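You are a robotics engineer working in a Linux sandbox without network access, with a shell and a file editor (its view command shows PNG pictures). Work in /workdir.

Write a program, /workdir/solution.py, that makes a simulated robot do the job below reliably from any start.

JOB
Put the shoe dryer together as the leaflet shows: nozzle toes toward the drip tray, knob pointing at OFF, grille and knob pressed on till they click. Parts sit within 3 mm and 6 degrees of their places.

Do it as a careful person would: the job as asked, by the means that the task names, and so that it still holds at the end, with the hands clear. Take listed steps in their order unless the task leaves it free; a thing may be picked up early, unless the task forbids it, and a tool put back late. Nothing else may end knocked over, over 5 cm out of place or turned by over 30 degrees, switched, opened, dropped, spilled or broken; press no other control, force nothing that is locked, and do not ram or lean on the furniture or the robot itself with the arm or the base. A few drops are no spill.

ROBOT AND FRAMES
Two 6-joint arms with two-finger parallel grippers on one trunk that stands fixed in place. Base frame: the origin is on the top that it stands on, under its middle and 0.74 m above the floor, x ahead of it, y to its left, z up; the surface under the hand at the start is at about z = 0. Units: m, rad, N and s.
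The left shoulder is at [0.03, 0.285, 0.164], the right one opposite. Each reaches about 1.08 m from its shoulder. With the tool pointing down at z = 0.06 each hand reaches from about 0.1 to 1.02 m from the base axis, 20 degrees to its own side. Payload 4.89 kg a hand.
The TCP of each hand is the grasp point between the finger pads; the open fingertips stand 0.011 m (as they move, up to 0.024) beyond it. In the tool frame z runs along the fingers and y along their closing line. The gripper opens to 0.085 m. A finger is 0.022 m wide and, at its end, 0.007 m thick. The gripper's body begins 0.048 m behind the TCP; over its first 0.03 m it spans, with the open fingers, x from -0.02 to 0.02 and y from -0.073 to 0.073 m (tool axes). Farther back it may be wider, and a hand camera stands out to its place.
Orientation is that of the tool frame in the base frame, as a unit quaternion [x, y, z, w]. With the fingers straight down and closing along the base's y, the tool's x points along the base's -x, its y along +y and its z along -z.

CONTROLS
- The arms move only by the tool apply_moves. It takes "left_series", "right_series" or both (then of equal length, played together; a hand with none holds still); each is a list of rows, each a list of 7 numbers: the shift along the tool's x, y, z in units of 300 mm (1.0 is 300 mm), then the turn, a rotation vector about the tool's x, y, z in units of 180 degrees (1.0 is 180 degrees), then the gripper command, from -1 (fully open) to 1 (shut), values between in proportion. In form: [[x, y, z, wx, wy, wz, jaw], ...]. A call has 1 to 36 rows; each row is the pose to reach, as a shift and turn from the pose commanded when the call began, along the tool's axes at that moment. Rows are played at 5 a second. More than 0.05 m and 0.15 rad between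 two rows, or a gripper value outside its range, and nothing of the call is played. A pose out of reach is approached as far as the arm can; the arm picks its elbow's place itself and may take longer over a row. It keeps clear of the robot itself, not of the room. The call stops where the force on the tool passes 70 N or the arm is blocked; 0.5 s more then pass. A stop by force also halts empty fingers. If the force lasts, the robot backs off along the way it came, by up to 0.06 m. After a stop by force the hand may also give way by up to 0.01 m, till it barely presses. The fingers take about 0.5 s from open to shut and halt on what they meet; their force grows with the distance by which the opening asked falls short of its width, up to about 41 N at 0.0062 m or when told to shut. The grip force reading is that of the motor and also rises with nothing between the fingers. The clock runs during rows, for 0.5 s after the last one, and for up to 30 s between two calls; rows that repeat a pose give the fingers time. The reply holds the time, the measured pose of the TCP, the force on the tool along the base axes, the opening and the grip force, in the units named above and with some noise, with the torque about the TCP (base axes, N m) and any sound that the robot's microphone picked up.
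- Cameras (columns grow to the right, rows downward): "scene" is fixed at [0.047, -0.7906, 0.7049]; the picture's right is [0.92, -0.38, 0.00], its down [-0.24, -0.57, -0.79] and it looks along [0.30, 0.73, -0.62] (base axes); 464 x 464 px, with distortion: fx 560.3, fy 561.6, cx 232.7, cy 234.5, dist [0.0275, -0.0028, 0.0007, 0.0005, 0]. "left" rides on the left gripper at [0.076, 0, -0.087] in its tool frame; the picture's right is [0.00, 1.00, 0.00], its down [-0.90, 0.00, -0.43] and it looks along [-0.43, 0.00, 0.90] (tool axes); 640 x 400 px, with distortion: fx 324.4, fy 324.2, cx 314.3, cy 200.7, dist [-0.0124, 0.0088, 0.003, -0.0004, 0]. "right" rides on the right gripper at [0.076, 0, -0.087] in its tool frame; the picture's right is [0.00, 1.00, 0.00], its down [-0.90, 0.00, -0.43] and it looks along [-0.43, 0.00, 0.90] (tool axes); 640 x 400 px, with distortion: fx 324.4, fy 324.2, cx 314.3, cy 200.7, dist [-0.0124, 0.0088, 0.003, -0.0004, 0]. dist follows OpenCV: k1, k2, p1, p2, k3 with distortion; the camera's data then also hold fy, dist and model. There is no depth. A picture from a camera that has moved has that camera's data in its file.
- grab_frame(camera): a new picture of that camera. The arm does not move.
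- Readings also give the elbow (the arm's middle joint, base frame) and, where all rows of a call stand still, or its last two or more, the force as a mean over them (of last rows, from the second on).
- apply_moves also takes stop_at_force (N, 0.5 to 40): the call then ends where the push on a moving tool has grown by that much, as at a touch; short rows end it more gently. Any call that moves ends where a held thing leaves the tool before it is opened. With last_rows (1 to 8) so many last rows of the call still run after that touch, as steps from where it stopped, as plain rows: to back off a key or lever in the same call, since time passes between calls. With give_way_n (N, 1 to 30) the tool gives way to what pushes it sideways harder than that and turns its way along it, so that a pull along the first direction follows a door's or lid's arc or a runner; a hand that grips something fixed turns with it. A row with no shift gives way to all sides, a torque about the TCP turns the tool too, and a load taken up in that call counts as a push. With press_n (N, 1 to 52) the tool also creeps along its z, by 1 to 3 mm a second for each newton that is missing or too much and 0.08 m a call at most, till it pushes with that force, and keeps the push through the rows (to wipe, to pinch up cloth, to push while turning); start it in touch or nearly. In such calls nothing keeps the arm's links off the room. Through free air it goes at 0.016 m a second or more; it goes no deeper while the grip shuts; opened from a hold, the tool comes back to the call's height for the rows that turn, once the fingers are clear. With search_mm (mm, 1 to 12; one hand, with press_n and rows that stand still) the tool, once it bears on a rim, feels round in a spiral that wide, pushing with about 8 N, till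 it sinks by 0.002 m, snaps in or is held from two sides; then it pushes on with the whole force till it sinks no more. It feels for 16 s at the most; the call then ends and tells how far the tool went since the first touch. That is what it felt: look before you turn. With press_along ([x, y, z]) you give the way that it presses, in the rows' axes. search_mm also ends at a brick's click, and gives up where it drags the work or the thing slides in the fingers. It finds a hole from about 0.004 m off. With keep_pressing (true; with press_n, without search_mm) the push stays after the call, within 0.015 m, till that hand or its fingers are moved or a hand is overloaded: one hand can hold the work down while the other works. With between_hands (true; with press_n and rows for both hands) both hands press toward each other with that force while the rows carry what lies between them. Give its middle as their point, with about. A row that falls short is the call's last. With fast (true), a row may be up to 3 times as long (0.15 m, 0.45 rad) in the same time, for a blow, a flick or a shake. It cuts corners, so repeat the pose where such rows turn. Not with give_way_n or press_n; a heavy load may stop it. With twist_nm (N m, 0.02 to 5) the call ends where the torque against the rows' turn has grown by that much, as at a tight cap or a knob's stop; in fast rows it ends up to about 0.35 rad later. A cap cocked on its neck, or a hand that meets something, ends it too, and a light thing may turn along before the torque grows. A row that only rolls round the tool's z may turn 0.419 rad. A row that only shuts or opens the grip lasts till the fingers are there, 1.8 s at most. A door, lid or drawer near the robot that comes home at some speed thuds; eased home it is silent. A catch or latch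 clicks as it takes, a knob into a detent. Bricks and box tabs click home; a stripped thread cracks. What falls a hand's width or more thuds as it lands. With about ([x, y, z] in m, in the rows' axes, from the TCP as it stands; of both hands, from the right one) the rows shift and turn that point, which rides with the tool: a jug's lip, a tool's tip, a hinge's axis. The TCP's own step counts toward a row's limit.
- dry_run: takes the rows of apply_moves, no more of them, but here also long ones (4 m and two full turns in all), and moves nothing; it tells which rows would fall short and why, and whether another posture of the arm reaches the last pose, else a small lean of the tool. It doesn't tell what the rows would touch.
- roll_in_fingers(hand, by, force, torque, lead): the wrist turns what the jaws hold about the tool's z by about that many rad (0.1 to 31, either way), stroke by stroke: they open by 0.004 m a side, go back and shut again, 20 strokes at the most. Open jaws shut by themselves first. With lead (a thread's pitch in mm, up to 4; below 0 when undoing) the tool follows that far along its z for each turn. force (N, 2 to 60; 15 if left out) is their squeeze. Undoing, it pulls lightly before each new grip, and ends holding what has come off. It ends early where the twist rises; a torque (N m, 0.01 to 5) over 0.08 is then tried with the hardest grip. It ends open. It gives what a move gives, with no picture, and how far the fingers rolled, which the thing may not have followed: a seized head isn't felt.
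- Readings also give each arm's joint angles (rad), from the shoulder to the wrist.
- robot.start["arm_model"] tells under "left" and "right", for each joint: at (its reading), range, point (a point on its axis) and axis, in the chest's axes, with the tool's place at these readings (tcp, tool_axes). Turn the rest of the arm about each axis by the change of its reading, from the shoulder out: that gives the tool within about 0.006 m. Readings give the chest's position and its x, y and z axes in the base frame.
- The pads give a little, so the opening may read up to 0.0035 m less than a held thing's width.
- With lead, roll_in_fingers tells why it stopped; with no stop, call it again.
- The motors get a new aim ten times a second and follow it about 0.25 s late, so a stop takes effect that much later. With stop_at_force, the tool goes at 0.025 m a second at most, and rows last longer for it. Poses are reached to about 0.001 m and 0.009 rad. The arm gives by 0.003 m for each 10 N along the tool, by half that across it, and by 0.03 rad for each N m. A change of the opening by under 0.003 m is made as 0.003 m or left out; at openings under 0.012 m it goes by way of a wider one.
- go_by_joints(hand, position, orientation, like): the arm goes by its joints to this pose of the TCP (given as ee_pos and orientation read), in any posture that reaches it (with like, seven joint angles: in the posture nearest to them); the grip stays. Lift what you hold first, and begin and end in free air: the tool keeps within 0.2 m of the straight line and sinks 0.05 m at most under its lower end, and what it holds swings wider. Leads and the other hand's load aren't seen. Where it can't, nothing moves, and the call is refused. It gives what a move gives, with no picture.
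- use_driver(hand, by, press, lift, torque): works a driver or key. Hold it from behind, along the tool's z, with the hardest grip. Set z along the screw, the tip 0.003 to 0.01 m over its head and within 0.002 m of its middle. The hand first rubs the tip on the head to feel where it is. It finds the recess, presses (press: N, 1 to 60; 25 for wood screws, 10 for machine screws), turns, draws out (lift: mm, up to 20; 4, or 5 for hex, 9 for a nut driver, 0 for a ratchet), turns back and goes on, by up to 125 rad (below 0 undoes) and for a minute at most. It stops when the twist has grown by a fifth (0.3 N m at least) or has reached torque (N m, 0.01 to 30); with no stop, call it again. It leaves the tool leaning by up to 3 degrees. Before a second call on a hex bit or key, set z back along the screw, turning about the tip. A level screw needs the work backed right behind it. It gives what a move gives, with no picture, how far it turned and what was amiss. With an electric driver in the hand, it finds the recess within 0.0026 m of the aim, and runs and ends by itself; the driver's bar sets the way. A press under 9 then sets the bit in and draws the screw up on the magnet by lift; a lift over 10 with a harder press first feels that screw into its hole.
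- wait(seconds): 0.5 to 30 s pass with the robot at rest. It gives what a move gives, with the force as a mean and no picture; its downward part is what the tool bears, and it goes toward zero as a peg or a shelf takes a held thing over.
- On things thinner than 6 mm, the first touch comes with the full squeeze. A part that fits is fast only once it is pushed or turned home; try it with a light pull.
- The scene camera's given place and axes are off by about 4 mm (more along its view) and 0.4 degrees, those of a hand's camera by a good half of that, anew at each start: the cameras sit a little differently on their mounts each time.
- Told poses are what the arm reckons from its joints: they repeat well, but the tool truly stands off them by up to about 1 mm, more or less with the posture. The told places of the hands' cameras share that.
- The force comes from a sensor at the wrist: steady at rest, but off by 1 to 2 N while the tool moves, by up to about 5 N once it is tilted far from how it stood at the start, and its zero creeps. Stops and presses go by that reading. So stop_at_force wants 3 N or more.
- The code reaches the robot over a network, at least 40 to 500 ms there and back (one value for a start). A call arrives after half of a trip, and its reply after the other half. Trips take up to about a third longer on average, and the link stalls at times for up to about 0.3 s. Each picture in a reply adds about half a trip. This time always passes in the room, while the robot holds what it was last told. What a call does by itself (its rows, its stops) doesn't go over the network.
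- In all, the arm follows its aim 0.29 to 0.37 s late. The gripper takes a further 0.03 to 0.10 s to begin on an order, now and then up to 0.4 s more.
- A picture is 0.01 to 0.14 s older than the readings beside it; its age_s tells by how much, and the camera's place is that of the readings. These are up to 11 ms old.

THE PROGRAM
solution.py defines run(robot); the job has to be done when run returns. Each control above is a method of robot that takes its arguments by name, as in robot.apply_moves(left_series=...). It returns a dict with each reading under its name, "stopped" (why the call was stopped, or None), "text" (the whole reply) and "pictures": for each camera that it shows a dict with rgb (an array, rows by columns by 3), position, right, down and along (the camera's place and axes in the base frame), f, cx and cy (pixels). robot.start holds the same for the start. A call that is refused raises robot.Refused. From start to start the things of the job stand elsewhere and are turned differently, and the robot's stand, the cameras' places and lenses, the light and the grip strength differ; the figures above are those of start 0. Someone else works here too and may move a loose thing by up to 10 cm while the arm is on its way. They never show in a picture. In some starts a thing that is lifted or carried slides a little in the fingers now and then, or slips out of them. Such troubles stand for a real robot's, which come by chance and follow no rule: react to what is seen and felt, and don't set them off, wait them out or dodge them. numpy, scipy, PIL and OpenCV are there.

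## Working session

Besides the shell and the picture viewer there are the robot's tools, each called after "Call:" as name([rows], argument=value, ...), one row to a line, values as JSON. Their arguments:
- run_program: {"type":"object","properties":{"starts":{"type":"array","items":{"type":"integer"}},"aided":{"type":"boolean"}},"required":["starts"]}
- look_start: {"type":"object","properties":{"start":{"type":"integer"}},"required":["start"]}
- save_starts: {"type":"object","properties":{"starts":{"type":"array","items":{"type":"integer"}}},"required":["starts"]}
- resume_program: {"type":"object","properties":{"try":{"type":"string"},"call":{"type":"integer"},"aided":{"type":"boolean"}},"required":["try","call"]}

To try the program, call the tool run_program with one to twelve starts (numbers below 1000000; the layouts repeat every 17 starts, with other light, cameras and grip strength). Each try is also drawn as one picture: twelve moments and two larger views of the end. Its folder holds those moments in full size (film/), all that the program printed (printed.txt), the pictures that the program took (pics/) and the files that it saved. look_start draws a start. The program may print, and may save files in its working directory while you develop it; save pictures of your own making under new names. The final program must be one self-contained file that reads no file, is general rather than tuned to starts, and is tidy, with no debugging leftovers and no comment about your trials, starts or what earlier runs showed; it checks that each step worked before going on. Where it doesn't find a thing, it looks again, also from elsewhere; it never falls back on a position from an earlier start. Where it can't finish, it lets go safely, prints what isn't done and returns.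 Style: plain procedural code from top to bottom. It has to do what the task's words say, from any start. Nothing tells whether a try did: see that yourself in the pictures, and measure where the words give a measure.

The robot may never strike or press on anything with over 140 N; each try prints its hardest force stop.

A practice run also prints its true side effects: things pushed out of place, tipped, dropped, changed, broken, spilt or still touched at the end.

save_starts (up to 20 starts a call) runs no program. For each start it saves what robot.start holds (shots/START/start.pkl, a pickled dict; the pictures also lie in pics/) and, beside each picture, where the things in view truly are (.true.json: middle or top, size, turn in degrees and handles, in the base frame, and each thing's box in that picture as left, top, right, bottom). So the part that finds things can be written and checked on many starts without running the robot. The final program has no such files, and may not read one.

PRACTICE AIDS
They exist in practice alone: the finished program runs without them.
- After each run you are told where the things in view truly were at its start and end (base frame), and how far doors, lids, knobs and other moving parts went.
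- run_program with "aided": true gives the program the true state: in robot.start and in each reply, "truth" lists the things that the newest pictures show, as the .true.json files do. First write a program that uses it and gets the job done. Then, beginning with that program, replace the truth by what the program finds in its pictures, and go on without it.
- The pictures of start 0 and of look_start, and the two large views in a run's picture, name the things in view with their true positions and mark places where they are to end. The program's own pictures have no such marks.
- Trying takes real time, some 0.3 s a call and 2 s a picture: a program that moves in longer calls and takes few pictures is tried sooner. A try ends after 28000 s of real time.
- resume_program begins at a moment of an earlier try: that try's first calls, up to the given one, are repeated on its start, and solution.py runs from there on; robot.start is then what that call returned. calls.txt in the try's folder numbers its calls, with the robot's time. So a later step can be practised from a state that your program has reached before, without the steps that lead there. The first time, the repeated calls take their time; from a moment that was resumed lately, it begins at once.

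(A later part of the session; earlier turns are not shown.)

```bash
cd /workdir; sed -n 245,369p dev/p1_arm.py; cat dev/p5*.py
```

```text
        least = np.minimum(least, ball_distance(points[:, outer], radii[outer], own[:, balls]) - 0.008)
    if other_arm is not None:
        least = np.minimum(least, ball_distance(points[:, coarse], radii[coarse], other_arm) - 0.012)
    room[valid] = least
    return room


def joint_line(start, end):
    steps = np.abs(end - start) @ [0.7, 0.7, 0.5, 0.35, 0.3, 0.14] / 0.02
    return np.linspace(start, end, int(steps) + 2)


def tool_line(start, end, step=0.02):
    """Tool poses along the straight way between two poses, both ends included."""
    gap = difference(end, start)
    count = int(max(np.linalg.norm(gap[:3]), 0.3 * np.linalg.norm(gap[3:])) / step) + 1
    return np.array([nudged(start, gap * k / count) for k in range(count + 1)])


def find_path(hand, start, goal, room_at, berth=0.015, tries=150):
    """Corners of a free way in joint space, or None. It keeps the berth, except close to tight ends."""
    ends = np.array([start, goal])
    end_room = np.minimum(room_at(ends), berth) - 0.002
    if end_room[1] < -0.003:
        return None

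    def free(a, b):
        line = joint_line(a, b)
        away = np.abs(line[:, None] - ends) @ [0.7, 0.7, 0.5, 0.35, 0.3, 0.14]
        needed = np.minimum((end_room + 0.1 * np.maximum(away - 0.03, 0)).min(1), berth)
        heads = arm_shape(hand, line)[1][:, -4, :2] * MIRROR[hand][:2] - ARM_ROOT[:2]
        if np.linalg.norm(heads, axis=1).min() < 0.16:
            return False
        return all((room_at(line[k::3]) >= needed[k::3]).all() for k in range(min(3, len(line))))

    if free(start, goal):
        return [start, goal]
    tools = arm_shape(hand, ends)[0]
    trees = [[(start, None)], [(goal, None)]]
    random = np.random.default_rng(0)
    for attempt in range(tries):
        if attempt < 8:
            via = joints_for(hand, shift(z=0.06 * (attempt // 2 + 1)) @ tools[attempt % 2])[0]
        else:
            mix = random.uniform()
            via = mix * start + (1 - mix) * goal
            jog = random.normal(size=6) * [0.1, 0.1, 0.08, 0.15, 0.15, 0.3] * random.choice([0.5, 1.0, 1.8])
            via = joints_for(hand, nudged(arm_shape(hand, via)[0][0], jog + [0, 0, 0.06, 0, 0, 0]))[0]
        if room_at(via)[0] < 0.5 * berth:
            continue
        joined = []
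        for tree in trees:
            order = np.argsort([np.abs(node - via) @ [3, 3, 2, 1, 1, 0.5] for node, _ in tree])
            parent = next((k for k in order[:2] if free(tree[k][0], via)), None)
            if parent is not None:
                tree.append((via, parent))
                joined.append(tree)
        if len(joined) == 2:
            halves = []
            for tree in trees:
                halves.append([tree[-1]])
                while halves[-1][-1][1] is not None:
                    halves[-1].append(tree[halves[-1][-1][1]])
            corners = [node for node, _ in halves[0][::-1] + halves[1][1:]]
            path, at = [start], 0
            while at < len(corners) - 1:
                at = next(k for k in range(len(corners) - 1, at, -1) if k == at + 1 or free(corners[at], corners[k]))
                path.append(corners[at])
            return path
    return None


# ---------------------------------------------------------------- moving

def play(hand, poses, origin=None, **options):
    """Moves the tool through the poses, taken as steps from the origin (the measured pose if none is given)."""
    origin = tool_now(hand) if origin is None else origin
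    for first in range(0, len(poses), 36):
        rows = []
        for pose in poses[first:first + 36]:
            step = inverse(origin) @ pose
            spin = Rotation.from_matrix(step[:3, :3]).as_rotvec()
            rows.append([*map(float, step[:3, 3] / 0.3), *map(float, spin / np.pi), state["jaw"][hand]])
        state["reading"] = state["robot"].apply_moves(**{hand + "_series": rows}, **options)
        if state["reading"]["stopped"]:
            break
        origin = poses[first + len(rows) - 1]
    return state["reading"]["stopped"]


def glide(hand, goal, step=0.035, **options):
    """Moves the tool straight to the goal; tells why it stopped short, if it did."""
    poses = list(tool_line(tool_now(hand), goal, step)[1:])
    return play(hand, poses + ([] if options else poses[-1:]), **options)


def follow(hand, path):
    """Moves the arm along a way in joint space."""
    poses = []
    for start, end in zip(path, path[1:]):
        line = np.linspace(start, end, 60)
        tools = arm_shape(hand, line)[0]
        shifts = np.linalg.norm(np.diff(tools[:, :3, 3], axis=0), axis=1) / 0.04
        spins = Rotation.from_matrix(tools[1:, :3, :3] @ np.swapaxes(tools[:-1, :3, :3], 1, 2)).magnitude() / 0.135
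        swings = np.abs(np.diff(line, axis=0)).max(1) / 0.16
        rows = np.r_[0, np.cumsum(np.max([shifts, spins, swings], 0) + 1e-9)]
        marks = np.interp(np.linspace(0, rows[-1], int(rows[-1]) + 2)[1:], rows, np.linspace(0, 1, 60))
        poses += list(arm_shape(hand, start + np.r_[marks, 1.0][:, None] * (end - start))[0])
    stopped = play(hand, poses, arm_shape(hand, path[0])[0][0])
    if stopped:
        raise Trouble(f"the {hand} arm was stopped on its way: {stopped}")
    if np.linalg.norm(tool_now(hand)[:3, 3] - poses[-1][:3, 3]) > 0.01:
        raise Trouble(f"the {hand} arm fell short of its aim")


def set_jaws(hand, opening):
    state["jaw"][hand] = float(np.clip(1 - 2 * opening / FULL_OPEN, -1, 1))
    play(hand, [tool_now(hand)] * 2)


def model_joints(hand):
    """The joint angles at which the arm model gives the measured tool pose."""
    joints = joints_for(hand, tool_now(hand))[0]
    return joints if np.abs(joints - joints_now(hand)).max() < 0.05 else joints_now(hand)


# ---------------------------------------------------------------- planning grips

# Rounded prisms (x, y, half x, half y, low, high, rounding) that wrap each kind of thing.
BULK = {
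    "body": [(0, 0, 0.16, 0.06, 0, 0.06, 0.012), (0, -0.086, 0.148, 0.034, 0, 0.025, 0),
             (0.12, 0, 0.015, 0.023, 0, 0.08, 0.006), (-0.12, 0, 0.015, 0.023, 0, 0.08, 0.006)],
    "leaflet": [(0, 0, 0.21, 0.097, 0, 0.012, 0), (0, 0.047, 0.21, 0.05, 0, 0.16, 0)],
    "filter": [(0, 0, 0.007, 0.035, 0, 0.054, 0)],
    "wheel": [(0, 0, 0.032, 0.032, 0, 0.014, 0.032), (0, 0, 0.008, 0.008, 0.01, 0.027, 0.008)],
    "knob": [(0, 0, 0.016, 0.016, 0, 0.021, 0.016)],
    "grille": [(0, 0, 0.041, 0.041, 0, 0.01, 0.041), (0, 0, 0.009, 0.009, 0.006, 0.024, 0.009)],
    "tray": [(0, 0, 0.13, 0.0225, 0, 0.022, 0.003)],
    "tube": [(0, 0, 0.018, 0.026, 0, 0.095, 0.009)],
    "nozzle": [(0, -0.001, 0.02, 0.027, 0, 0.07, 0.009), (0, -0.024, 0.021, 0.03, 0.058, 0.099, 0.009)],
}
ACROSS, ALONG, ENDS = [(1, 0, 0), (-1, 0, 0)], [(0, 1, 0), (0, -1, 0)], [(0, 0, 1), (0, 0, -1)]
AROUND = [(np.cos(angle), np.sin(angle), 0) for angle in np.radians(np.arange(0, 360, 15))]

# Where the fingers can take a part: the point, the closing lines, the width there, how far the fingertips
# go past the point, how low they may go while the part stands, and how well the grip serves to fit the part.
PINCHES = {
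    "filter": [((0, 0, 0.048), ACROSS, 0.014, 0.007, 0, 1), ((0, 0, 0.036), ACROSS, 0.014, 0.006, 0, 0),
               ((0, 0, 0.034), ALONG, 0.0695, 0.005, 0, 0), ((0, 0, 0.027), ENDS, 0.0535, 0.005, 0, 0)],
    "wheel": [((0, 0, 0.022), AROUND, 0.016, 0.006, 0.015, 1)],
    "knob": [((0, 0, 0.011), AROUND, 0.031, 0.007, 0, 1)],
    "grille": [((0, 0, 0.019), AROUND, 0.018, 0.005, 0.012, 1)],
    "tray": [((x, y, 0.018), [(0, way, 0)], 0.003, 0.0055, 0.005, float(x != 0))
             for x, way in ((0.055, -1), (-0.055, 1), (0, 1), (0, -1)) for y in (0.0215, -0.0215)]
    + [((x, 0, 0.012), ALONG, 0.045, 0.006, 0, 0) for x in (0.05, 0, -0.05)],
    "tube": [((0, 0, 0.062), ACROSS, 0.036, 0.012, 0, 1), ((0, 0, 0.062), ALONG, 0.052, 0.012, 0, 0.5),
             ((0, 0, 0.045), ACROSS, 0.036, 0.008, 0, 0), ((0, 0, 0.045), ALONG, 0.052, 0.008, 0, 0)],
    "nozzle": [((0, -0.011, 0.064), ACROSS, 0.041, 0.015, 0, 1), ((0, 0, 0.02), ALONG, 0.052, 0.005, 0, 0)],
}
RISE = 0.12
COLUMN = np.array([0, 0.012, 0.03, 0.055, 0.085, RISE])
CLUTTER = block(shift(), 1.0, 1.0, -0.1, 0.098)
HOME = {hand: np.array([-0.2 if hand == "right" else 0.0, -0.12, 1.62, 1.94, np.pi / 2, 0.0]) for hand in HANDS}
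PARKS = np.array([(pan, lift, elbow, lift + elbow + 0.8, np.pi / 2, 0) for pan in (-0.7, 0, 0.3, 0.65, 1.0)
                  for lift, elbow in ((-0.05, 1.2), (-0.4, 1.3), (0.3, 0.7))])


def blocks_of(thing, berth=0.002):
    blocks = [block(thing["pose"] @ shift(x, y), *size, berth) for x, y, *size in BULK[thing["kind"]]]
    if thing["kind"] == "leaflet":
        blocks.append(block(thing["pose"] @ LEAFLET_FACE, 0.21, 0.15, -0.008, 0, 0, berth + 0.003))
    return blocks


def things_but(*left_out):
    """The things that stand about, without the given ones and those in a hand."""
    return [thing for thing in state["things"] if not any(thing is one for one in (*left_out, *state["held"].values()))]


def obstacles(*left_out):
    return [piece for thing in things_but(*left_out) for piece in blocks_of(thing)] + state["unknown"]


def part_balls(kind, pose):
    """Balls (x, y, z, radius) that fill a part at this pose."""
    balls = []
    for x, y, half_x, half_y, low, high, rounding in BULK[kind]:
        half = np.array([half_x, half_y, (high - low) / 2])
        radius = max(half.min(), 0.008)
        rows = [np.linspace(-1, 1, int(np.ceil(size / radius * 0.9))) * (size - radius) if size > radius * 1.12 else [0] for size in half]
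        points = np.stack(np.meshgrid(*rows), -1).reshape(-1, 3) + [x, y, (low + high) / 2]
        points = points[block_distance(block(shift(x, y), half_x, half_y, -1, 1, rounding), points) < -0.5 * radius]
        balls.append(np.c_[carry(pose, points), np.full(len(points), 1.15 * radius)])
    return np.concatenate(balls)


def load_balls(hand):
    part = state["held"].get(hand)
    return part_balls(part["kind"], part["in hand"]) if part else None


def grips_on(part, tilts):
    """The grips that the part offers as it lies, each with the tool's pose in the part's frame."""
    pose, grips = part["pose"], []
    for point, lines, width, depth, lowest, merit in PINCHES[part["kind"]]:
        site = carry(pose, point)
        floor = max(0.002, pose[2, 3] + lowest if is_upright(pose) else 0)
        for line in np.array(lines) @ pose[:3, :3].T:
            if abs(line[2]) > 0.25:
                continue
            frame = shift(*site)
            frame[:3, 2] = -pose[:3, 2] if is_upright(pose) else unit(line * line[2] - UP)
            frame[:3, :2] = np.c_[np.cross(line, frame[:3, 2]), line]
            for tilt in tilts:
                slant = np.radians(abs(tilt))
                reach = min(depth, (site[2] - floor - 0.011 * np.sin(slant)) / np.cos(slant))
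                tool = frame @ turn("y", tilt) @ shift(z=reach - tip_reach(width))
                palm = hand_balls(width)
                palm = palm[palm[:, 3] > 0.012]
                if reach > -0.005 and (model_distance(part["kind"], pose, carry(tool, palm[:, :3])) > palm[:, 3] - 0.002).all():
                    grips.append({"tool": inverse(pose) @ tool, "width": width, "tilt": tilt,
                                  "merit": merit * (tilt == 0 and is_upright(pose))})
    return grips


def column_joints(hand, tools, heights=COLUMN):
    """Joint angles for each tool pose at each of the heights above it."""
    lifted = np.array([shift(z=height) for height in heights]) @ np.reshape(tools, (-1, 1, 4, 4))
    return joints_for(hand, lifted).reshape(len(lifted), len(heights), 6)


def parks_for(hand):
    """The postures in which the arm can wait, with its balls in each."""
    parks = np.r_[HOME[hand][None], PARKS]
    parks = parks[clearance(hand, parks, obstacles() + [CLUTTER], FULL_OPEN) > 0.004]
    return [(joints, whole_arm(hand, joints)) for joints in parks]


def arm_gap(hand, joints, other_arm, loads=None):
    """For each row of joint angles, the gap that this arm and its load leave to the balls of the other arm."""
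    tools, links = arm_shape(hand, joints)
    grip = hand_balls(FULL_OPEN)
    grip = grip[grip[:, 3] > 0.009]
    points = np.concatenate([links, grip[:, :3] @ np.swapaxes(tools[:, :3, :3], 1, 2) + tools[:, None, :3, 3]], 1)
    gaps = ball_distance(points, np.r_[LINK_RADII + 0.006, grip[:, 3] + 0.003], other_arm) - 0.012
    return gaps if loads is None else np.minimum(gaps, ball_distance(loads[..., :3], loads[0, :, 3], other_arm) - 0.008)


def column_room(hand, tools, opening, blocks, kind, poses):
    """For each tool pose, the room that is left on the way straight up from it, the other arm making way.

    The hand lifts a part of the given kind from the pose that goes with that tool pose.
    """
    joints = column_joints(hand, tools)
    room = np.where(np.abs(np.diff(joints, axis=1)).max((1, 2)) < 0.5, 1.0, -1.0)
    for level in range(len(COLUMN)):
        good = room > 0
        room[good] = np.minimum(room[good], clearance(hand, joints[good, level], blocks, opening))
    good = np.flatnonzero(room > 0)
    if len(good):
        rows, balls = joints[good][:, 1::2].reshape(-1, 6), part_balls(kind, np.eye(4))
        loads = np.array([np.c_[carry(poses[k], balls[:, :3]) + height * UP, balls[:, 3]] for k in good for height in COLUMN[1::2]])
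        own = arm_shape(hand, rows)[1][:, SHOULDER_BALLS]
        own = np.concatenate([own, np.broadcast_to(LINK_RADII[SHOULDER_BALLS, None], own.shape[:2] + (1,))], 2)
        own = (ball_distance(loads[..., :3], balls[:, 3], own) - 0.008).reshape(-1, 3).min(1)
        gaps = [arm_gap(hand, rows, parked, loads).reshape(-1, 3).min(1) for _, parked in parks_for(OTHER[hand])]
        room[good] = np.min([room[good], own, np.max(gaps, 0) - 0.004], 0)
    return room


def picks(hand, part, grips, blocks):
    """Those of the grips with which this hand can take the part, each with its opening and its score."""
    usable = []
    for width in {grip["width"] for grip in grips}:
        waiting = [grip for grip in grips if grip["width"] == width]
        for spare, cost in ((0.024, 0.0), (0.011, 0.006)):
            if waiting:
                opening = min(width + spare, FULL_OPEN)
                tools = [part["pose"] @ grip["tool"] for grip in waiting]
                room = column_room(hand, tools, opening, blocks, part["kind"], [part["pose"]] * len(tools))
                usable += [dict(grip, hand=hand, opening=opening, score=min(left, 0.012) - cost)
                           for grip, left in zip(waiting, room) if left > 0.001]
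                waiting = [grip for grip, left in zip(waiting, room) if left <= 0.001]
    return usable


def turned_alike(kind, pose):
    """The poses in which a part sits as it does in the given one."""
    period = 360 if kind == "knob" else KINDS[kind][1] or 30
    return [pose @ turn("z", angle) for angle in range(0, 360, period)]


def awkwardness(hand, tools):
    """A small cost for far reaches, reaches across and a twisted wrist."""
    joints = joints_for(hand, tools)
    return 0.001 * (np.abs(joints[:, 5]) + np.abs(joints[:, 0]) + 2 * np.abs(joints[:, 2] - 1.9))


def plan_fitting(part, seat):
    """The best way to take the part from above and bring it to its seat with the same grip, or None."""
    grips = [grip for grip in grips_on(part, [0]) if grip["merit"]]
    under = [state["body"]] + [thing for thing in state["things"] if thing.get("seat") is not None and thing["kind"] != "nozzle"
                               and np.linalg.norm(thing["pose"][:2, 3] - seat[:2, 3]) < 0.02]
    at_seat = np.linalg.norm(part["pose"][:2, 3] - seat[:2, 3]) < 0.006 and part["pose"][2, 3] > 0.008
    plans = []
    for hand in HANDS:
        usable = picks(hand, part, grips, obstacles(part, *under * int(at_seat)))
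        options = [dict(grip, goal=goal) for grip in usable for goal in turned_alike(part["kind"], seat)
                   if part["kind"] != "tray" or (inverse(seat) @ goal @ grip["tool"])[1, 3] < 0]
        for width in {option["width"] for option in options}:
            group = [option for option in options if option["width"] == width]
            ends = np.array([option["goal"] @ option["tool"] for option in group])
            _, first, same = np.unique(np.round(ends.reshape(-1, 16), 1) + 0, axis=0, return_index=True, return_inverse=True)
            room = column_room(hand, ends[first], width + 0.012, obstacles(part, *under), part["kind"],
                               [group[k]["goal"] for k in first])[same.ravel()]
            costs = awkwardness(hand, ends) + awkwardness(hand, [part["pose"] @ option["tool"] for option in group])
            plans += [dict(option, score=option["score"] + min(left, 0.015) + 0.012 * option["merit"] - cost)
                      for option, left, cost in zip(group, room, costs) if left > 0.001]
    return max(plans, key=lambda plan: plan["score"], default=None)


def free_spots(part):
    """Places on the table with room around them, the best first, each with its distance from the nearest thing."""
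    grid = np.mgrid[0.12:state["far wall"] - 0.1:0.03, 0.08 - state["right edge"]:state["left wall"] - 0.1:0.03]
    spots = np.c_[grid.reshape(2, -1).T, np.zeros(grid[0].size)]
    room = np.min([block_distance(piece, spots + [0, 0, z]) for piece in FIXTURES + obstacles(part) for z in (0.005, 0.06)], 0)
    size = np.linalg.norm(MODELS[part["kind"]]["half"][:2])
    from_arms = np.linalg.norm(np.abs(spots[:, :2]) - ARM_ROOT[:2], axis=1)
    scores = np.minimum(room, size + 0.05) + 0.3 * np.minimum(from_arms, 0.32) - 0.06 * np.linalg.norm(spots - middle(part), axis=1)
    chosen = []
    for k in np.argsort(-scores):
        if room[k] > min(size, 0.04) + 0.008 and all(np.linalg.norm(spots[k] - spot) > 0.05 for spot in chosen):
            chosen.append(spots[k])
    return chosen[:14]


def new_rests(part, grip, ups):
    """The rests, about the origin, into which the part can be turned with this grip."""
    rests = []
    for up in ups:
        for same in turned_alike(part["kind"], np.eye(4)) if abs(up[2]) < 1 else [np.eye(4)]:
            rest = resting(part["kind"], up) @ same
            tool = rest @ grip["tool"]
            if abs(tool[2, 1]) < 0.1 and tool[2, 2] < -0.5:
                rests.append(rest)
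    return rests


def plan_setting_down(part, options, helps):
    """A free spot for the part, by one of the options (grips, each with a rest), such that helps() accepts its pose there."""
    blocks, balls = obstacles(part), part_balls(part["kind"], np.eye(4))
    for spot in free_spots(part) if options else ():
        plans = []
        for option in options:
            goals = np.array([shift(*spot) @ turn("z", yaw) @ option["rest"] for yaw in range(0, 360, 30)])
            points = np.array([carry(goal, balls[:, :3]) for goal in goals])
            x, y = points[..., 0], points[..., 1]
            gaps = [x + 0.04, state["far wall"] - x, state["left wall"] - y, state["right edge"] + y]
            gaps = (np.min(gaps + [block_distance(piece, points) for piece in FIXTURES + blocks], 0) - balls[:, 3]).min(1)
            goals, gaps = goals[gaps > 0.008], gaps[gaps > 0.008]
            if len(goals):
                tools, opening = goals @ option["tool"], min(option["width"] + 0.016, FULL_OPEN)
                room = column_room(option["hand"], tools, opening, blocks, part["kind"], goals)
                plans += [dict(option, goal=goal, score=option["score"] + min(left, 0.012) + 0.3 * min(gap, 0.03) - cost)
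                          for goal, left, gap, cost in zip(goals, room, gaps, awkwardness(option["hand"], tools)) if left > 0.001]
        for plan in sorted(plans, key=lambda plan: -plan["score"])[:9:3]:
            if helps(plan["goal"]):
                return plan
    return None


def plan_move(part, ups, helps):
    """A way to take the part and set it down in one of these rests, such that helps() accepts its new pose."""
    grips, options = grips_on(part, (0, 15, -15, 30, -30, 45, -45, 55, -55)), []
    for hand in HANDS:
        found = []
        for grip in picks(hand, part, grips, obstacles(part)):
            off_centre = np.linalg.norm(grip["tool"][:2, 3]) * (part["kind"] == "tray")
            for rest in new_rests(part, grip, ups):
                slant = max(np.arccos(np.clip(-(pose @ grip["tool"])[2, 2], -1, 1)) for pose in (part["pose"], rest))
                found.append(dict(grip, rest=rest, score=grip["score"] - 0.012 * slant - 0.03 * off_centre))
        options += sorted(found, key=lambda option: -option["score"])[:5]
    return plan_setting_down(part, options, helps)


def with_pose(part, pose, question):
    """The answer to the question, asked as if the part stood at this pose."""
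    now, part["pose"] = part["pose"], pose
    try:
        return question()
    finally:
        part["pose"] = now


def plan_help(part, seat):
    """A part, and a move for it, after which the given part is easier to fit; or None."""
    ups = KINDS[part["kind"]][2]

    def stand_up():
        return plan_move(part, ups[:1], lambda pose: with_pose(part, pose, lambda: plan_fitting(part, seat)))

    plan = stand_up()
    if not plan and not is_upright(part["pose"]):
        plan = plan_move(part, ups[1:3], lambda pose: with_pose(part, pose, stand_up))
    if plan:
        return part, plan
    loose = [thing for thing in things_but(part) if thing["kind"] in PINCHES and thing.get("seat") is None]
    gaps = [min(block_distance(piece, middle(part)) for piece in blocks_of(thing)) for thing in loose]
    for k in np.argsort(gaps)[:3]:
        near = loose[k]
        plan = plan_move(near, KINDS[near["kind"]][2][:1], lambda pose: np.linalg.norm(pose[:2, 3] - middle(part)[:2]) > 0.17)
        if gaps[k] < 0.14 and plan:
            return near, plan
    return None
```

```bash
cd /workdir; cat dev/p6*.py dev/x_dev.py
```

```text
# ---------------------------------------------------------------- getting about

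def route(hand, goal, other_arm):
    blocks, load = obstacles() + [CLUTTER], load_balls(hand)
    return find_path(hand, model_joints(hand), goal, lambda joints: clearance(hand, joints, blocks, opening_now(hand), load, other_arm))


def park(hand):
    """Takes the arm to the first waiting posture that it can get to."""
    for joints, _ in parks_for(hand):
        path = route(hand, joints, whole_arm(OTHER[hand]))
        if path:
            follow(hand, path)
            state["parked"].add(hand)
            return


def go(hand, tool, down=0.0, insist=True):
    """Brings the tool to a pose from which it can go straight down by so much; the other arm makes way.

    Tells whether there was a way. Unless it is to insist, it gives up where the other arm would have to dodge.
    """
    other, column = OTHER[hand], column_joints(hand, tool, np.linspace(0, -down, 4))[0]
    load = load_balls(hand)
    if np.isnan(column).any() or clearance(hand, column[0], obstacles() + [CLUTTER], opening_now(hand), load)[0] < 0:
        return False
    if load is not None:
        load = np.array([np.c_[carry(pose, load[:, :3]), load[:, 3]] for pose in arm_shape(hand, column)[0]])
    for _ in range(2):
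        choices = [(None, whole_arm(other))] * (other in state["parked"]) + parks_for(other)[:None if insist else 1]
        gaps = [min(arm_gap(hand, column, balls, load).min(), 0.02) for _, balls in choices]
        for k in np.argsort(-np.array(gaps), kind="stable")[:4]:
            joints, balls = choices[k]
            dodge = gaps[k] > 0.002 and (joints is None or route(other, joints, whole_arm(hand)))
            path = dodge and route(hand, column[0], balls)
            if path:
                if joints is not None:
                    follow(other, dodge)
                state["parked"] = {other}
                follow(hand, path)
                return True
        if not insist or max(gaps, default=0) <= 0.002:
            break
        park(hand)
    return False


def rise_clear(hand):
    """Lifts the hand straight up until it and its load are clear of the things below."""
    tool, load = tool_now(hand), load_balls(hand)
    heights = np.arange(0, 0.2, 0.02)
    room = clearance(hand, column_joints(hand, tool, heights)[0], obstacles() + [CLUTTER], opening_now(hand), load)
    height = heights[np.argmax(np.minimum(room, 0.012))]
    if height:
        glide(hand, shift(z=height) @ tool, 0.01, stop_at_force=12)


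# ---------------------------------------------------------------- looking

COUNTS = {"tray": 1, "nozzle": 2, "wheel": 1, "filter": 1, "grille": 1, "tube": 4, "knob": 1}

# Places of the left camera, where it looks and the hand's heading; the right camera takes their mirror images.
SURVEYS = [
    [((0.42, 0.3, 0.46), (0.42, 0.37), 0), ((0.45, 0.08, 0.46), (0.47, 0.05), 0), ((0.24, 0.04, 0.42), (0.16, 0.06), 0),
     ((0.26, 0.16, 0.4), (0.13, 0.26), -30), ((0.32, 0.27, 0.44), (0.25, 0.42), 0), ((0.32, 0.52, 0.44), (0.25, 0.5), 0)],
    [((0.5, 0.3, 0.42), (0.6, 0.38), 0), ((0.36, 0.2, 0.4), (0.42, 0.12), 40), ((0.3, -0.1, 0.4), (0.3, -0.2), 0),
     ((0.14, -0.14, 0.4), (0.03, -0.2), 20), ((0.3, -0.3, 0.4), (0.16, -0.45), 30), ((0.38, 0.35, 0.38), (0.36, 0.5), -20)]]


def look(hand, eye, target, yaw, insist=False):
    """A view from the eye toward the target, or None where the arm can't get there."""
    along = unit(np.subtract(target, eye))
    for heading_now in np.radians(yaw + np.array([0, 25, -25])):
        camera = shift(*eye)
        right = unit(np.cross([np.cos(heading_now), np.sin(heading_now), 0], along))
        camera[:3, :3] = np.c_[right, np.cross(along, right), along]
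        if go(hand, camera @ inverse(state["told mount"][hand]), insist=insist):
            return take_view(hand)
    return None


def survey(places):
    views = [look(hand, eye * MIRROR[hand], np.r_[target, 0] * MIRROR[hand], yaw * MIRROR[hand][1])
             for hand in HANDS for eye, target, yaw in places]
    return [view for view in views if view]


def look_around(hands, point, distance, ways, enough):
    """Views of a point from several of the ways (heading, slant), each by the first hand that gets there."""
    views = []
    for yaw, slant in ways:
        ahead = np.array([np.cos(np.radians(yaw)), np.sin(np.radians(yaw)), 0])
        eye = point + distance * (UP * np.cos(np.radians(slant)) - ahead * np.sin(np.radians(slant)))
        for hand in hands if len(views) < enough else ():
            view = look(hand, eye, point + 0.02 * ahead, yaw)
            if view:
                views.append(view)
                break
    return views


def move_body(pose):
    """Takes note of the body's pose; the parts that sit in it go along."""
    for thing in state["things"]:
        if thing.get("seat") is not None:
            thing["pose"] = pose @ inverse(state["body"]["pose"]) @ thing["pose"]
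    state["body"]["pose"] = pose


def recheck(views, *skipped):
    """Looks whether the things that the views show still stand where they did. Those that don't are lost."""
    for thing in things_but(*skipped):
        if thing.get("seat") is None:
            fit = fit_thing(views, thing["kind"], thing["pose"], things_but(thing), (7, 4, 3))
            if fit["seen"] > 0.6 and fit["worth"] < 0.4:
                lose(thing)
            elif fit["seen"] > 0.6 and fit["worth"] > 0.75 and thing is not state["body"]:
                thing["pose"] = fit["pose"]


def lose(thing):
    """Takes note that a thing is no longer where it was, and has to be looked for there."""
    state["lost"].append(middle(thing))
    if thing["kind"] in COUNTS:
        state["things"] = [other for other in state["things"] if other is not thing]
    else:
        thing["lost"] = True


def missing():
    kinds = [thing["kind"] for thing in state["things"] if not thing.get("lost")]
    return [kind for kind, count in {"body": 1, "leaflet": 1, **COUNTS}.items() for _ in range(count - kinds.count(kind))]


def find_large(views, least):
    """Looks in the views for the body and the leaflet, if they are missing."""
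    for kind in ("body", "leaflet"):
        if kind in missing() and (kind == "body" or "body" not in missing()):
            if kind == "body":
                found = detect(views, colour_votes(views, []), "body", 1, [], least)
            else:
                found = detect_leaflet(views, state["body"], least)
            if found and kind not in state:
                state[kind] = found[0]
                state["things"].append(found[0])
            elif found:
                if kind == "body":
                    move_body(found[0]["pose"])
                state[kind].update(pose=found[0]["pose"], lost=False)


def find_parts(views, least):
    """Looks in the views for the parts that are missing."""
    kinds = [kind for kind in COUNTS if kind in missing()]
    votes = colour_votes(views, things_but()) if kinds else None
    for kind in kinds:
        bar = least + 0.08 * (KINDS[kind][0] == "dark") - 0.05 * (kind == "filter")
        state["things"] += detect(views, votes, kind, missing().count(kind), things_but(), bar)


def find_lost(hands):
    """Looks for whatever is missing: first about where it was last, then all over the table."""
    views = []
    spots = [np.r_[spot[:2], 0.03] for spot in state["lost"][-2:]]
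    rounds = [lambda spot=spot: look_around(hands, spot, 0.38, ((0, 0), (90, 20), (-90, 20), (180, 20), (0, 25)), 3) for spot in spots]
    for more, least in [(more, 0.65) for more in rounds] + [(lambda: survey(SURVEYS[0]), 0.6), (lambda: survey(SURVEYS[1]), 0.52)]:
        if missing():
            views += more()
            recheck(views)
            find_large(views, least)
            find_parts(views, least)
    state["lost"] = []


def explore():
    """Finds the table's edges and all things on it, and calibrates both hand cameras on the way."""
    for hand in HANDS:
        make_view(hand, state["reading"]["pictures"][hand])
    reach = np.max([(balls[:, :2] + balls[:, 3:]).max(0) for balls in map(whole_arm, HANDS)], 0)
    state.update({"far wall": max(0.69, reach[0] + 0.012), "left wall": max(0.54, reach[1] + 0.012), "right edge": 0.66})
    for hand in HANDS:
        tool = tool_now(hand)
        glide(hand, shift(z=max(0.34 - tool[2, 3], 0)) @ tool)
    views = []
    for places in SURVEYS:
        if "leaflet" not in state:
            views += survey(places)
            measure_table(views, [])
            find_large(views, 0.4)
    if "body" not in state:
        raise Trouble("the dryer body was not found")
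    if "leaflet" in state:
        state["unknown"] = []
    body = state["body"]
    for hand in HANDS:
        views += look_around([hand], body["pose"][:3, 3] + 0.06 * UP, 0.26, ((0, 0), (90, 15), (180, 25), (-90, 15)), 4)
        pose, agreement = calibrate(hand, [view for view in views if view["hand"] == hand], body["pose"], things_but(body))
        if agreement < 0.8:
            print(f"the {hand} camera's views of the body agree poorly")
        body["pose"] = pose
        state["calibrated"].add(hand)
    recheck(views)
    measure_table(views, things_but())
    find_parts(views, 0.6)
    recheck(views)
    if missing():
        views += survey(SURVEYS[1])
        find_parts(views, 0.52)


# ================================================================ dev wrapper
import pickle, time, traceback, sys, copy, builtins
_LOG = open("log.txt", "w")
_REC = []
_KIND = {'dryer body': 'body', 'fan wheel': 'wheel', 'charcoal filter': 'filter', 'drip tray': 'tray', 'air tube': 'tube',
         'shoe nozzle': 'nozzle', 'fan grille': 'grille', 'timer knob': 'knob', 'dryer leaflet': 'leaflet'}
_N = [0]
def _log(*a):
    _LOG.write(f"[{_N[0]:3d} {state['reading'].get('time_s', 0):6.1f}] " + " ".join(map(str, a)) + "\n"); _LOG.flush()
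def print(*a):
    _log("PRINT", *a); builtins.print(f"[{state['reading'].get('time_s', 0):.0f}]", *a)
def _p(P):
    return f"{np.round(P[:3, 3] * 1000, 1).tolist()} yaw {heading(P):.1f} tilt {np.degrees(np.arccos(np.clip(abs(P[2, 2]), 0, 1))):.1f}"
def _d(A, B):
    d = difference(A, B); return f"{np.round(d[:3] * 1000, 2).tolist()} {np.round(np.degrees(d[3:]), 2).tolist()}"
class _Robot:
    def __init__(s, r): s.r = r; s.start = r.start; s.Refused = r.Refused
    def apply_moves(s, **k):
        _N[0] += 1
        h = 'left' if 'left_series' in k else 'right'
        try: o = s.r.apply_moves(**k)
        except Exception as e: _log('   REFUSED', e, k); raise
        who = [f.name for f in traceback.extract_stack()[-7:-1] if f.name not in ('play', 'w', 'run', '<module>', 'assemble')]
        state['reading'] = o
        _log('    ', h[0], '/'.join(who[-3:]), len(k[h + '_series']), {a: b for a, b in k.items() if 'series' not in a and a != 'press_along'} or '',
             np.round(np.array(o[h + '_ee_pos']) * 1000, 1).tolist(), 'F', o.get(h + '_mean force', o[h + '_ft_force']), 'T', o[h + '_ft_torque'], 'w', o[h + '_grip_width'],
             ('STOP ' + o['stopped'][:90]) if o['stopped'] else '', ('HEARD ' + str(o['heard'])) if o.get('heard') else '')
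        if 'search_mm' in k: _log('      ', o['text'][:600].replace('\n', ' '))
        return o
    def grab_frame(s, camera):
        _N[0] += 1
        o = s.r.grab_frame(camera=camera)
        who = [f.name for f in traceback.extract_stack()[-7:-1] if f.name not in ('take_view', 'w', 'run', '<module>', 'assemble')]
        c = dict(o['pictures'][camera]); rgb = c.pop('rgb')
        c.update(png=cv2.imencode('.png', np.asarray(rgb)[..., ::-1])[1].tobytes(), hand=camera, tag='/'.join(who[-3:]), call=_N[0], truth=o.get('truth'),
                 reading={k: v for k, v in state['reading'].items() if k not in ('pictures', 'truth', 'arm_model')},
                 state=copy.deepcopy({k: v for k, v in state.items() if k not in ('robot', 'reading')}))
        _REC.append(c); _log('     view', len(_REC) - 1, camera, c['tag'], 'age', c.get('age_s'))
        _TRUTH[:] = o.get('truth') or []
        return o
    def __getattr__(s, n): return getattr(s.r, n)
_TRUTH = []
def _truth(kind, P):
    c = carry(P, MODELS[kind]['middle'])
    ts = [t for t in _TRUTH if _KIND.get(t['name']) == kind]
    if not ts: return ''
    t = min(ts, key=lambda t: np.linalg.norm(t['centre'] - c))
    Q = shift(*t['centre'][:2], t['foot_top_z'][0]) @ turn('z', t['yaw']) @ shift(y={'body': .03, 'nozzle': .014}.get(kind, 0))
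    return f"TRUE {np.round(Q[:3, 3] * 1000, 0).tolist()} yaw {t['yaw']} tilt {t['tilt']}"
def _wrap(name, before=None, after=None):
    f = globals()[name]
    def w(*a, **k):
        t0 = time.process_time(); b = before(*a, **k) if before else None
        try: o = f(*a, **k)
        except Trouble as e:
            _log(' !', name, e); raise
        if after: after(o, b, time.process_time() - t0, *a, **k)
        return o
    globals()[name] = w
def _things(*a, **k):
    for t in state['things']: _log('   thing', t['kind'], _p(t['pose']), 'worth %.2f' % t['worth'], 'seat', t.get('seat'))
    _log('   walls', state['far wall'], state['left wall'], state['right edge'])
_LASTFIT = [None]
_wrap('fit_model', after=lambda o, *a, **k: _LASTFIT.__setitem__(0, o))
_wrap('explore', after=_things); _wrap('find_lost', after=_things)
_wrap('calibrate', after=lambda o, b, t, h, *a: _log('  calibrate', h, _d(state['mount'][h], state['told mount'][h]), 'body', _p(o[0]), 'agree %.2f' % o[1], 'cpu %.1f' % t))
_wrap('fill_seat', before=lambda n: _log('SEAT', n, SEATS[n][0]))
_wrap('take', before=lambda p, pl: _log(' take', p['kind'], _p(p['pose']), pl['hand'], 'tilt', pl['tilt'], 'width', pl['width'], 'open %.3f' % pl['opening'], 'score %.4f' % pl['score'], 'goal', _p(pl['goal'])))
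_wrap('measure_held', before=lambda h, v: state['held'][h]['in hand'], after=lambda o, b, t, h, v: _log('  held', _d(state['held'][h]['in hand'], b), 'sup %.2f seen %.2f' % (_LASTFIT[0]['support'], _LASTFIT[0]['seen']), _p(held_pose(h)), _truth(state['held'][h]['kind'], held_pose(h))))
_wrap('measure_seat', before=lambda v, n: (state['body']['pose'], seat_pose(n)), after=lambda o, b, t, v, n: _log('  body', _d(state['body']['pose'], b[0]), 'seat', _d(seat_pose(n), b[1]), 'sup %.2f seen %.2f' % (_LASTFIT[0]['support'], _LASTFIT[0]['seen']), _p(seat_pose(n)), _truth('body', state['body']['pose'])))
_wrap('misfit', after=lambda o, b, t, v, p: _log('  misfit', p['kind'], o, _p(inverse(state['body']['pose']) @ p['pose']), 'sup %.2f seen %.2f' % (_LASTFIT[0]['support'], _LASTFIT[0]['seen']), _truth(p['kind'], p['pose'])))
_wrap('lose', before=lambda t: _log('  LOSE', t['kind'], _p(t['pose']), 'sup %.2f seen %.2f' % (_LASTFIT[0]['support'], _LASTFIT[0]['seen']), _LASTFIT[0].get('worth')))
_wrap('go', after=lambda o, b, t, h, T, *a, **k: None if o and t < 3 else _log('  go', h, o, _p(T), 'cpu %.1f' % t))
_wrap('plan_help', after=lambda o, b, t, *a: _log('  plan_help', bool(o), 'cpu %.1f' % t))
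_wrap('recover', before=lambda: _log('RECOVER')); _wrap('inspect', before=lambda: _log('INSPECT')); _wrap('leave', before=lambda: _log('LEAVE'))
_PECKS = {}
_wrap('press', before=lambda h, f, r, *a, **k: _PECKS.__setitem__(state['held'][h]['kind'], _PECKS.get(state['held'][h]['kind'], 0) + (f == 6) + 100 * (f == 10)))
_run = run
def run(robot):
    t0 = time.time()
    try: _run(_Robot(robot))
    except BaseException:
        print(traceback.format_exc()[-1500:])
    finally:
        pickle.dump(_REC, open('rec.pkl', 'wb'))
        if 'body' in state: _things()
        builtins.print('pecks', _PECKS, 'views', len(_REC), 'calls', _N[0], 'real %.0f cpu %.0f' % (time.time() - t0, time.process_time()))
```

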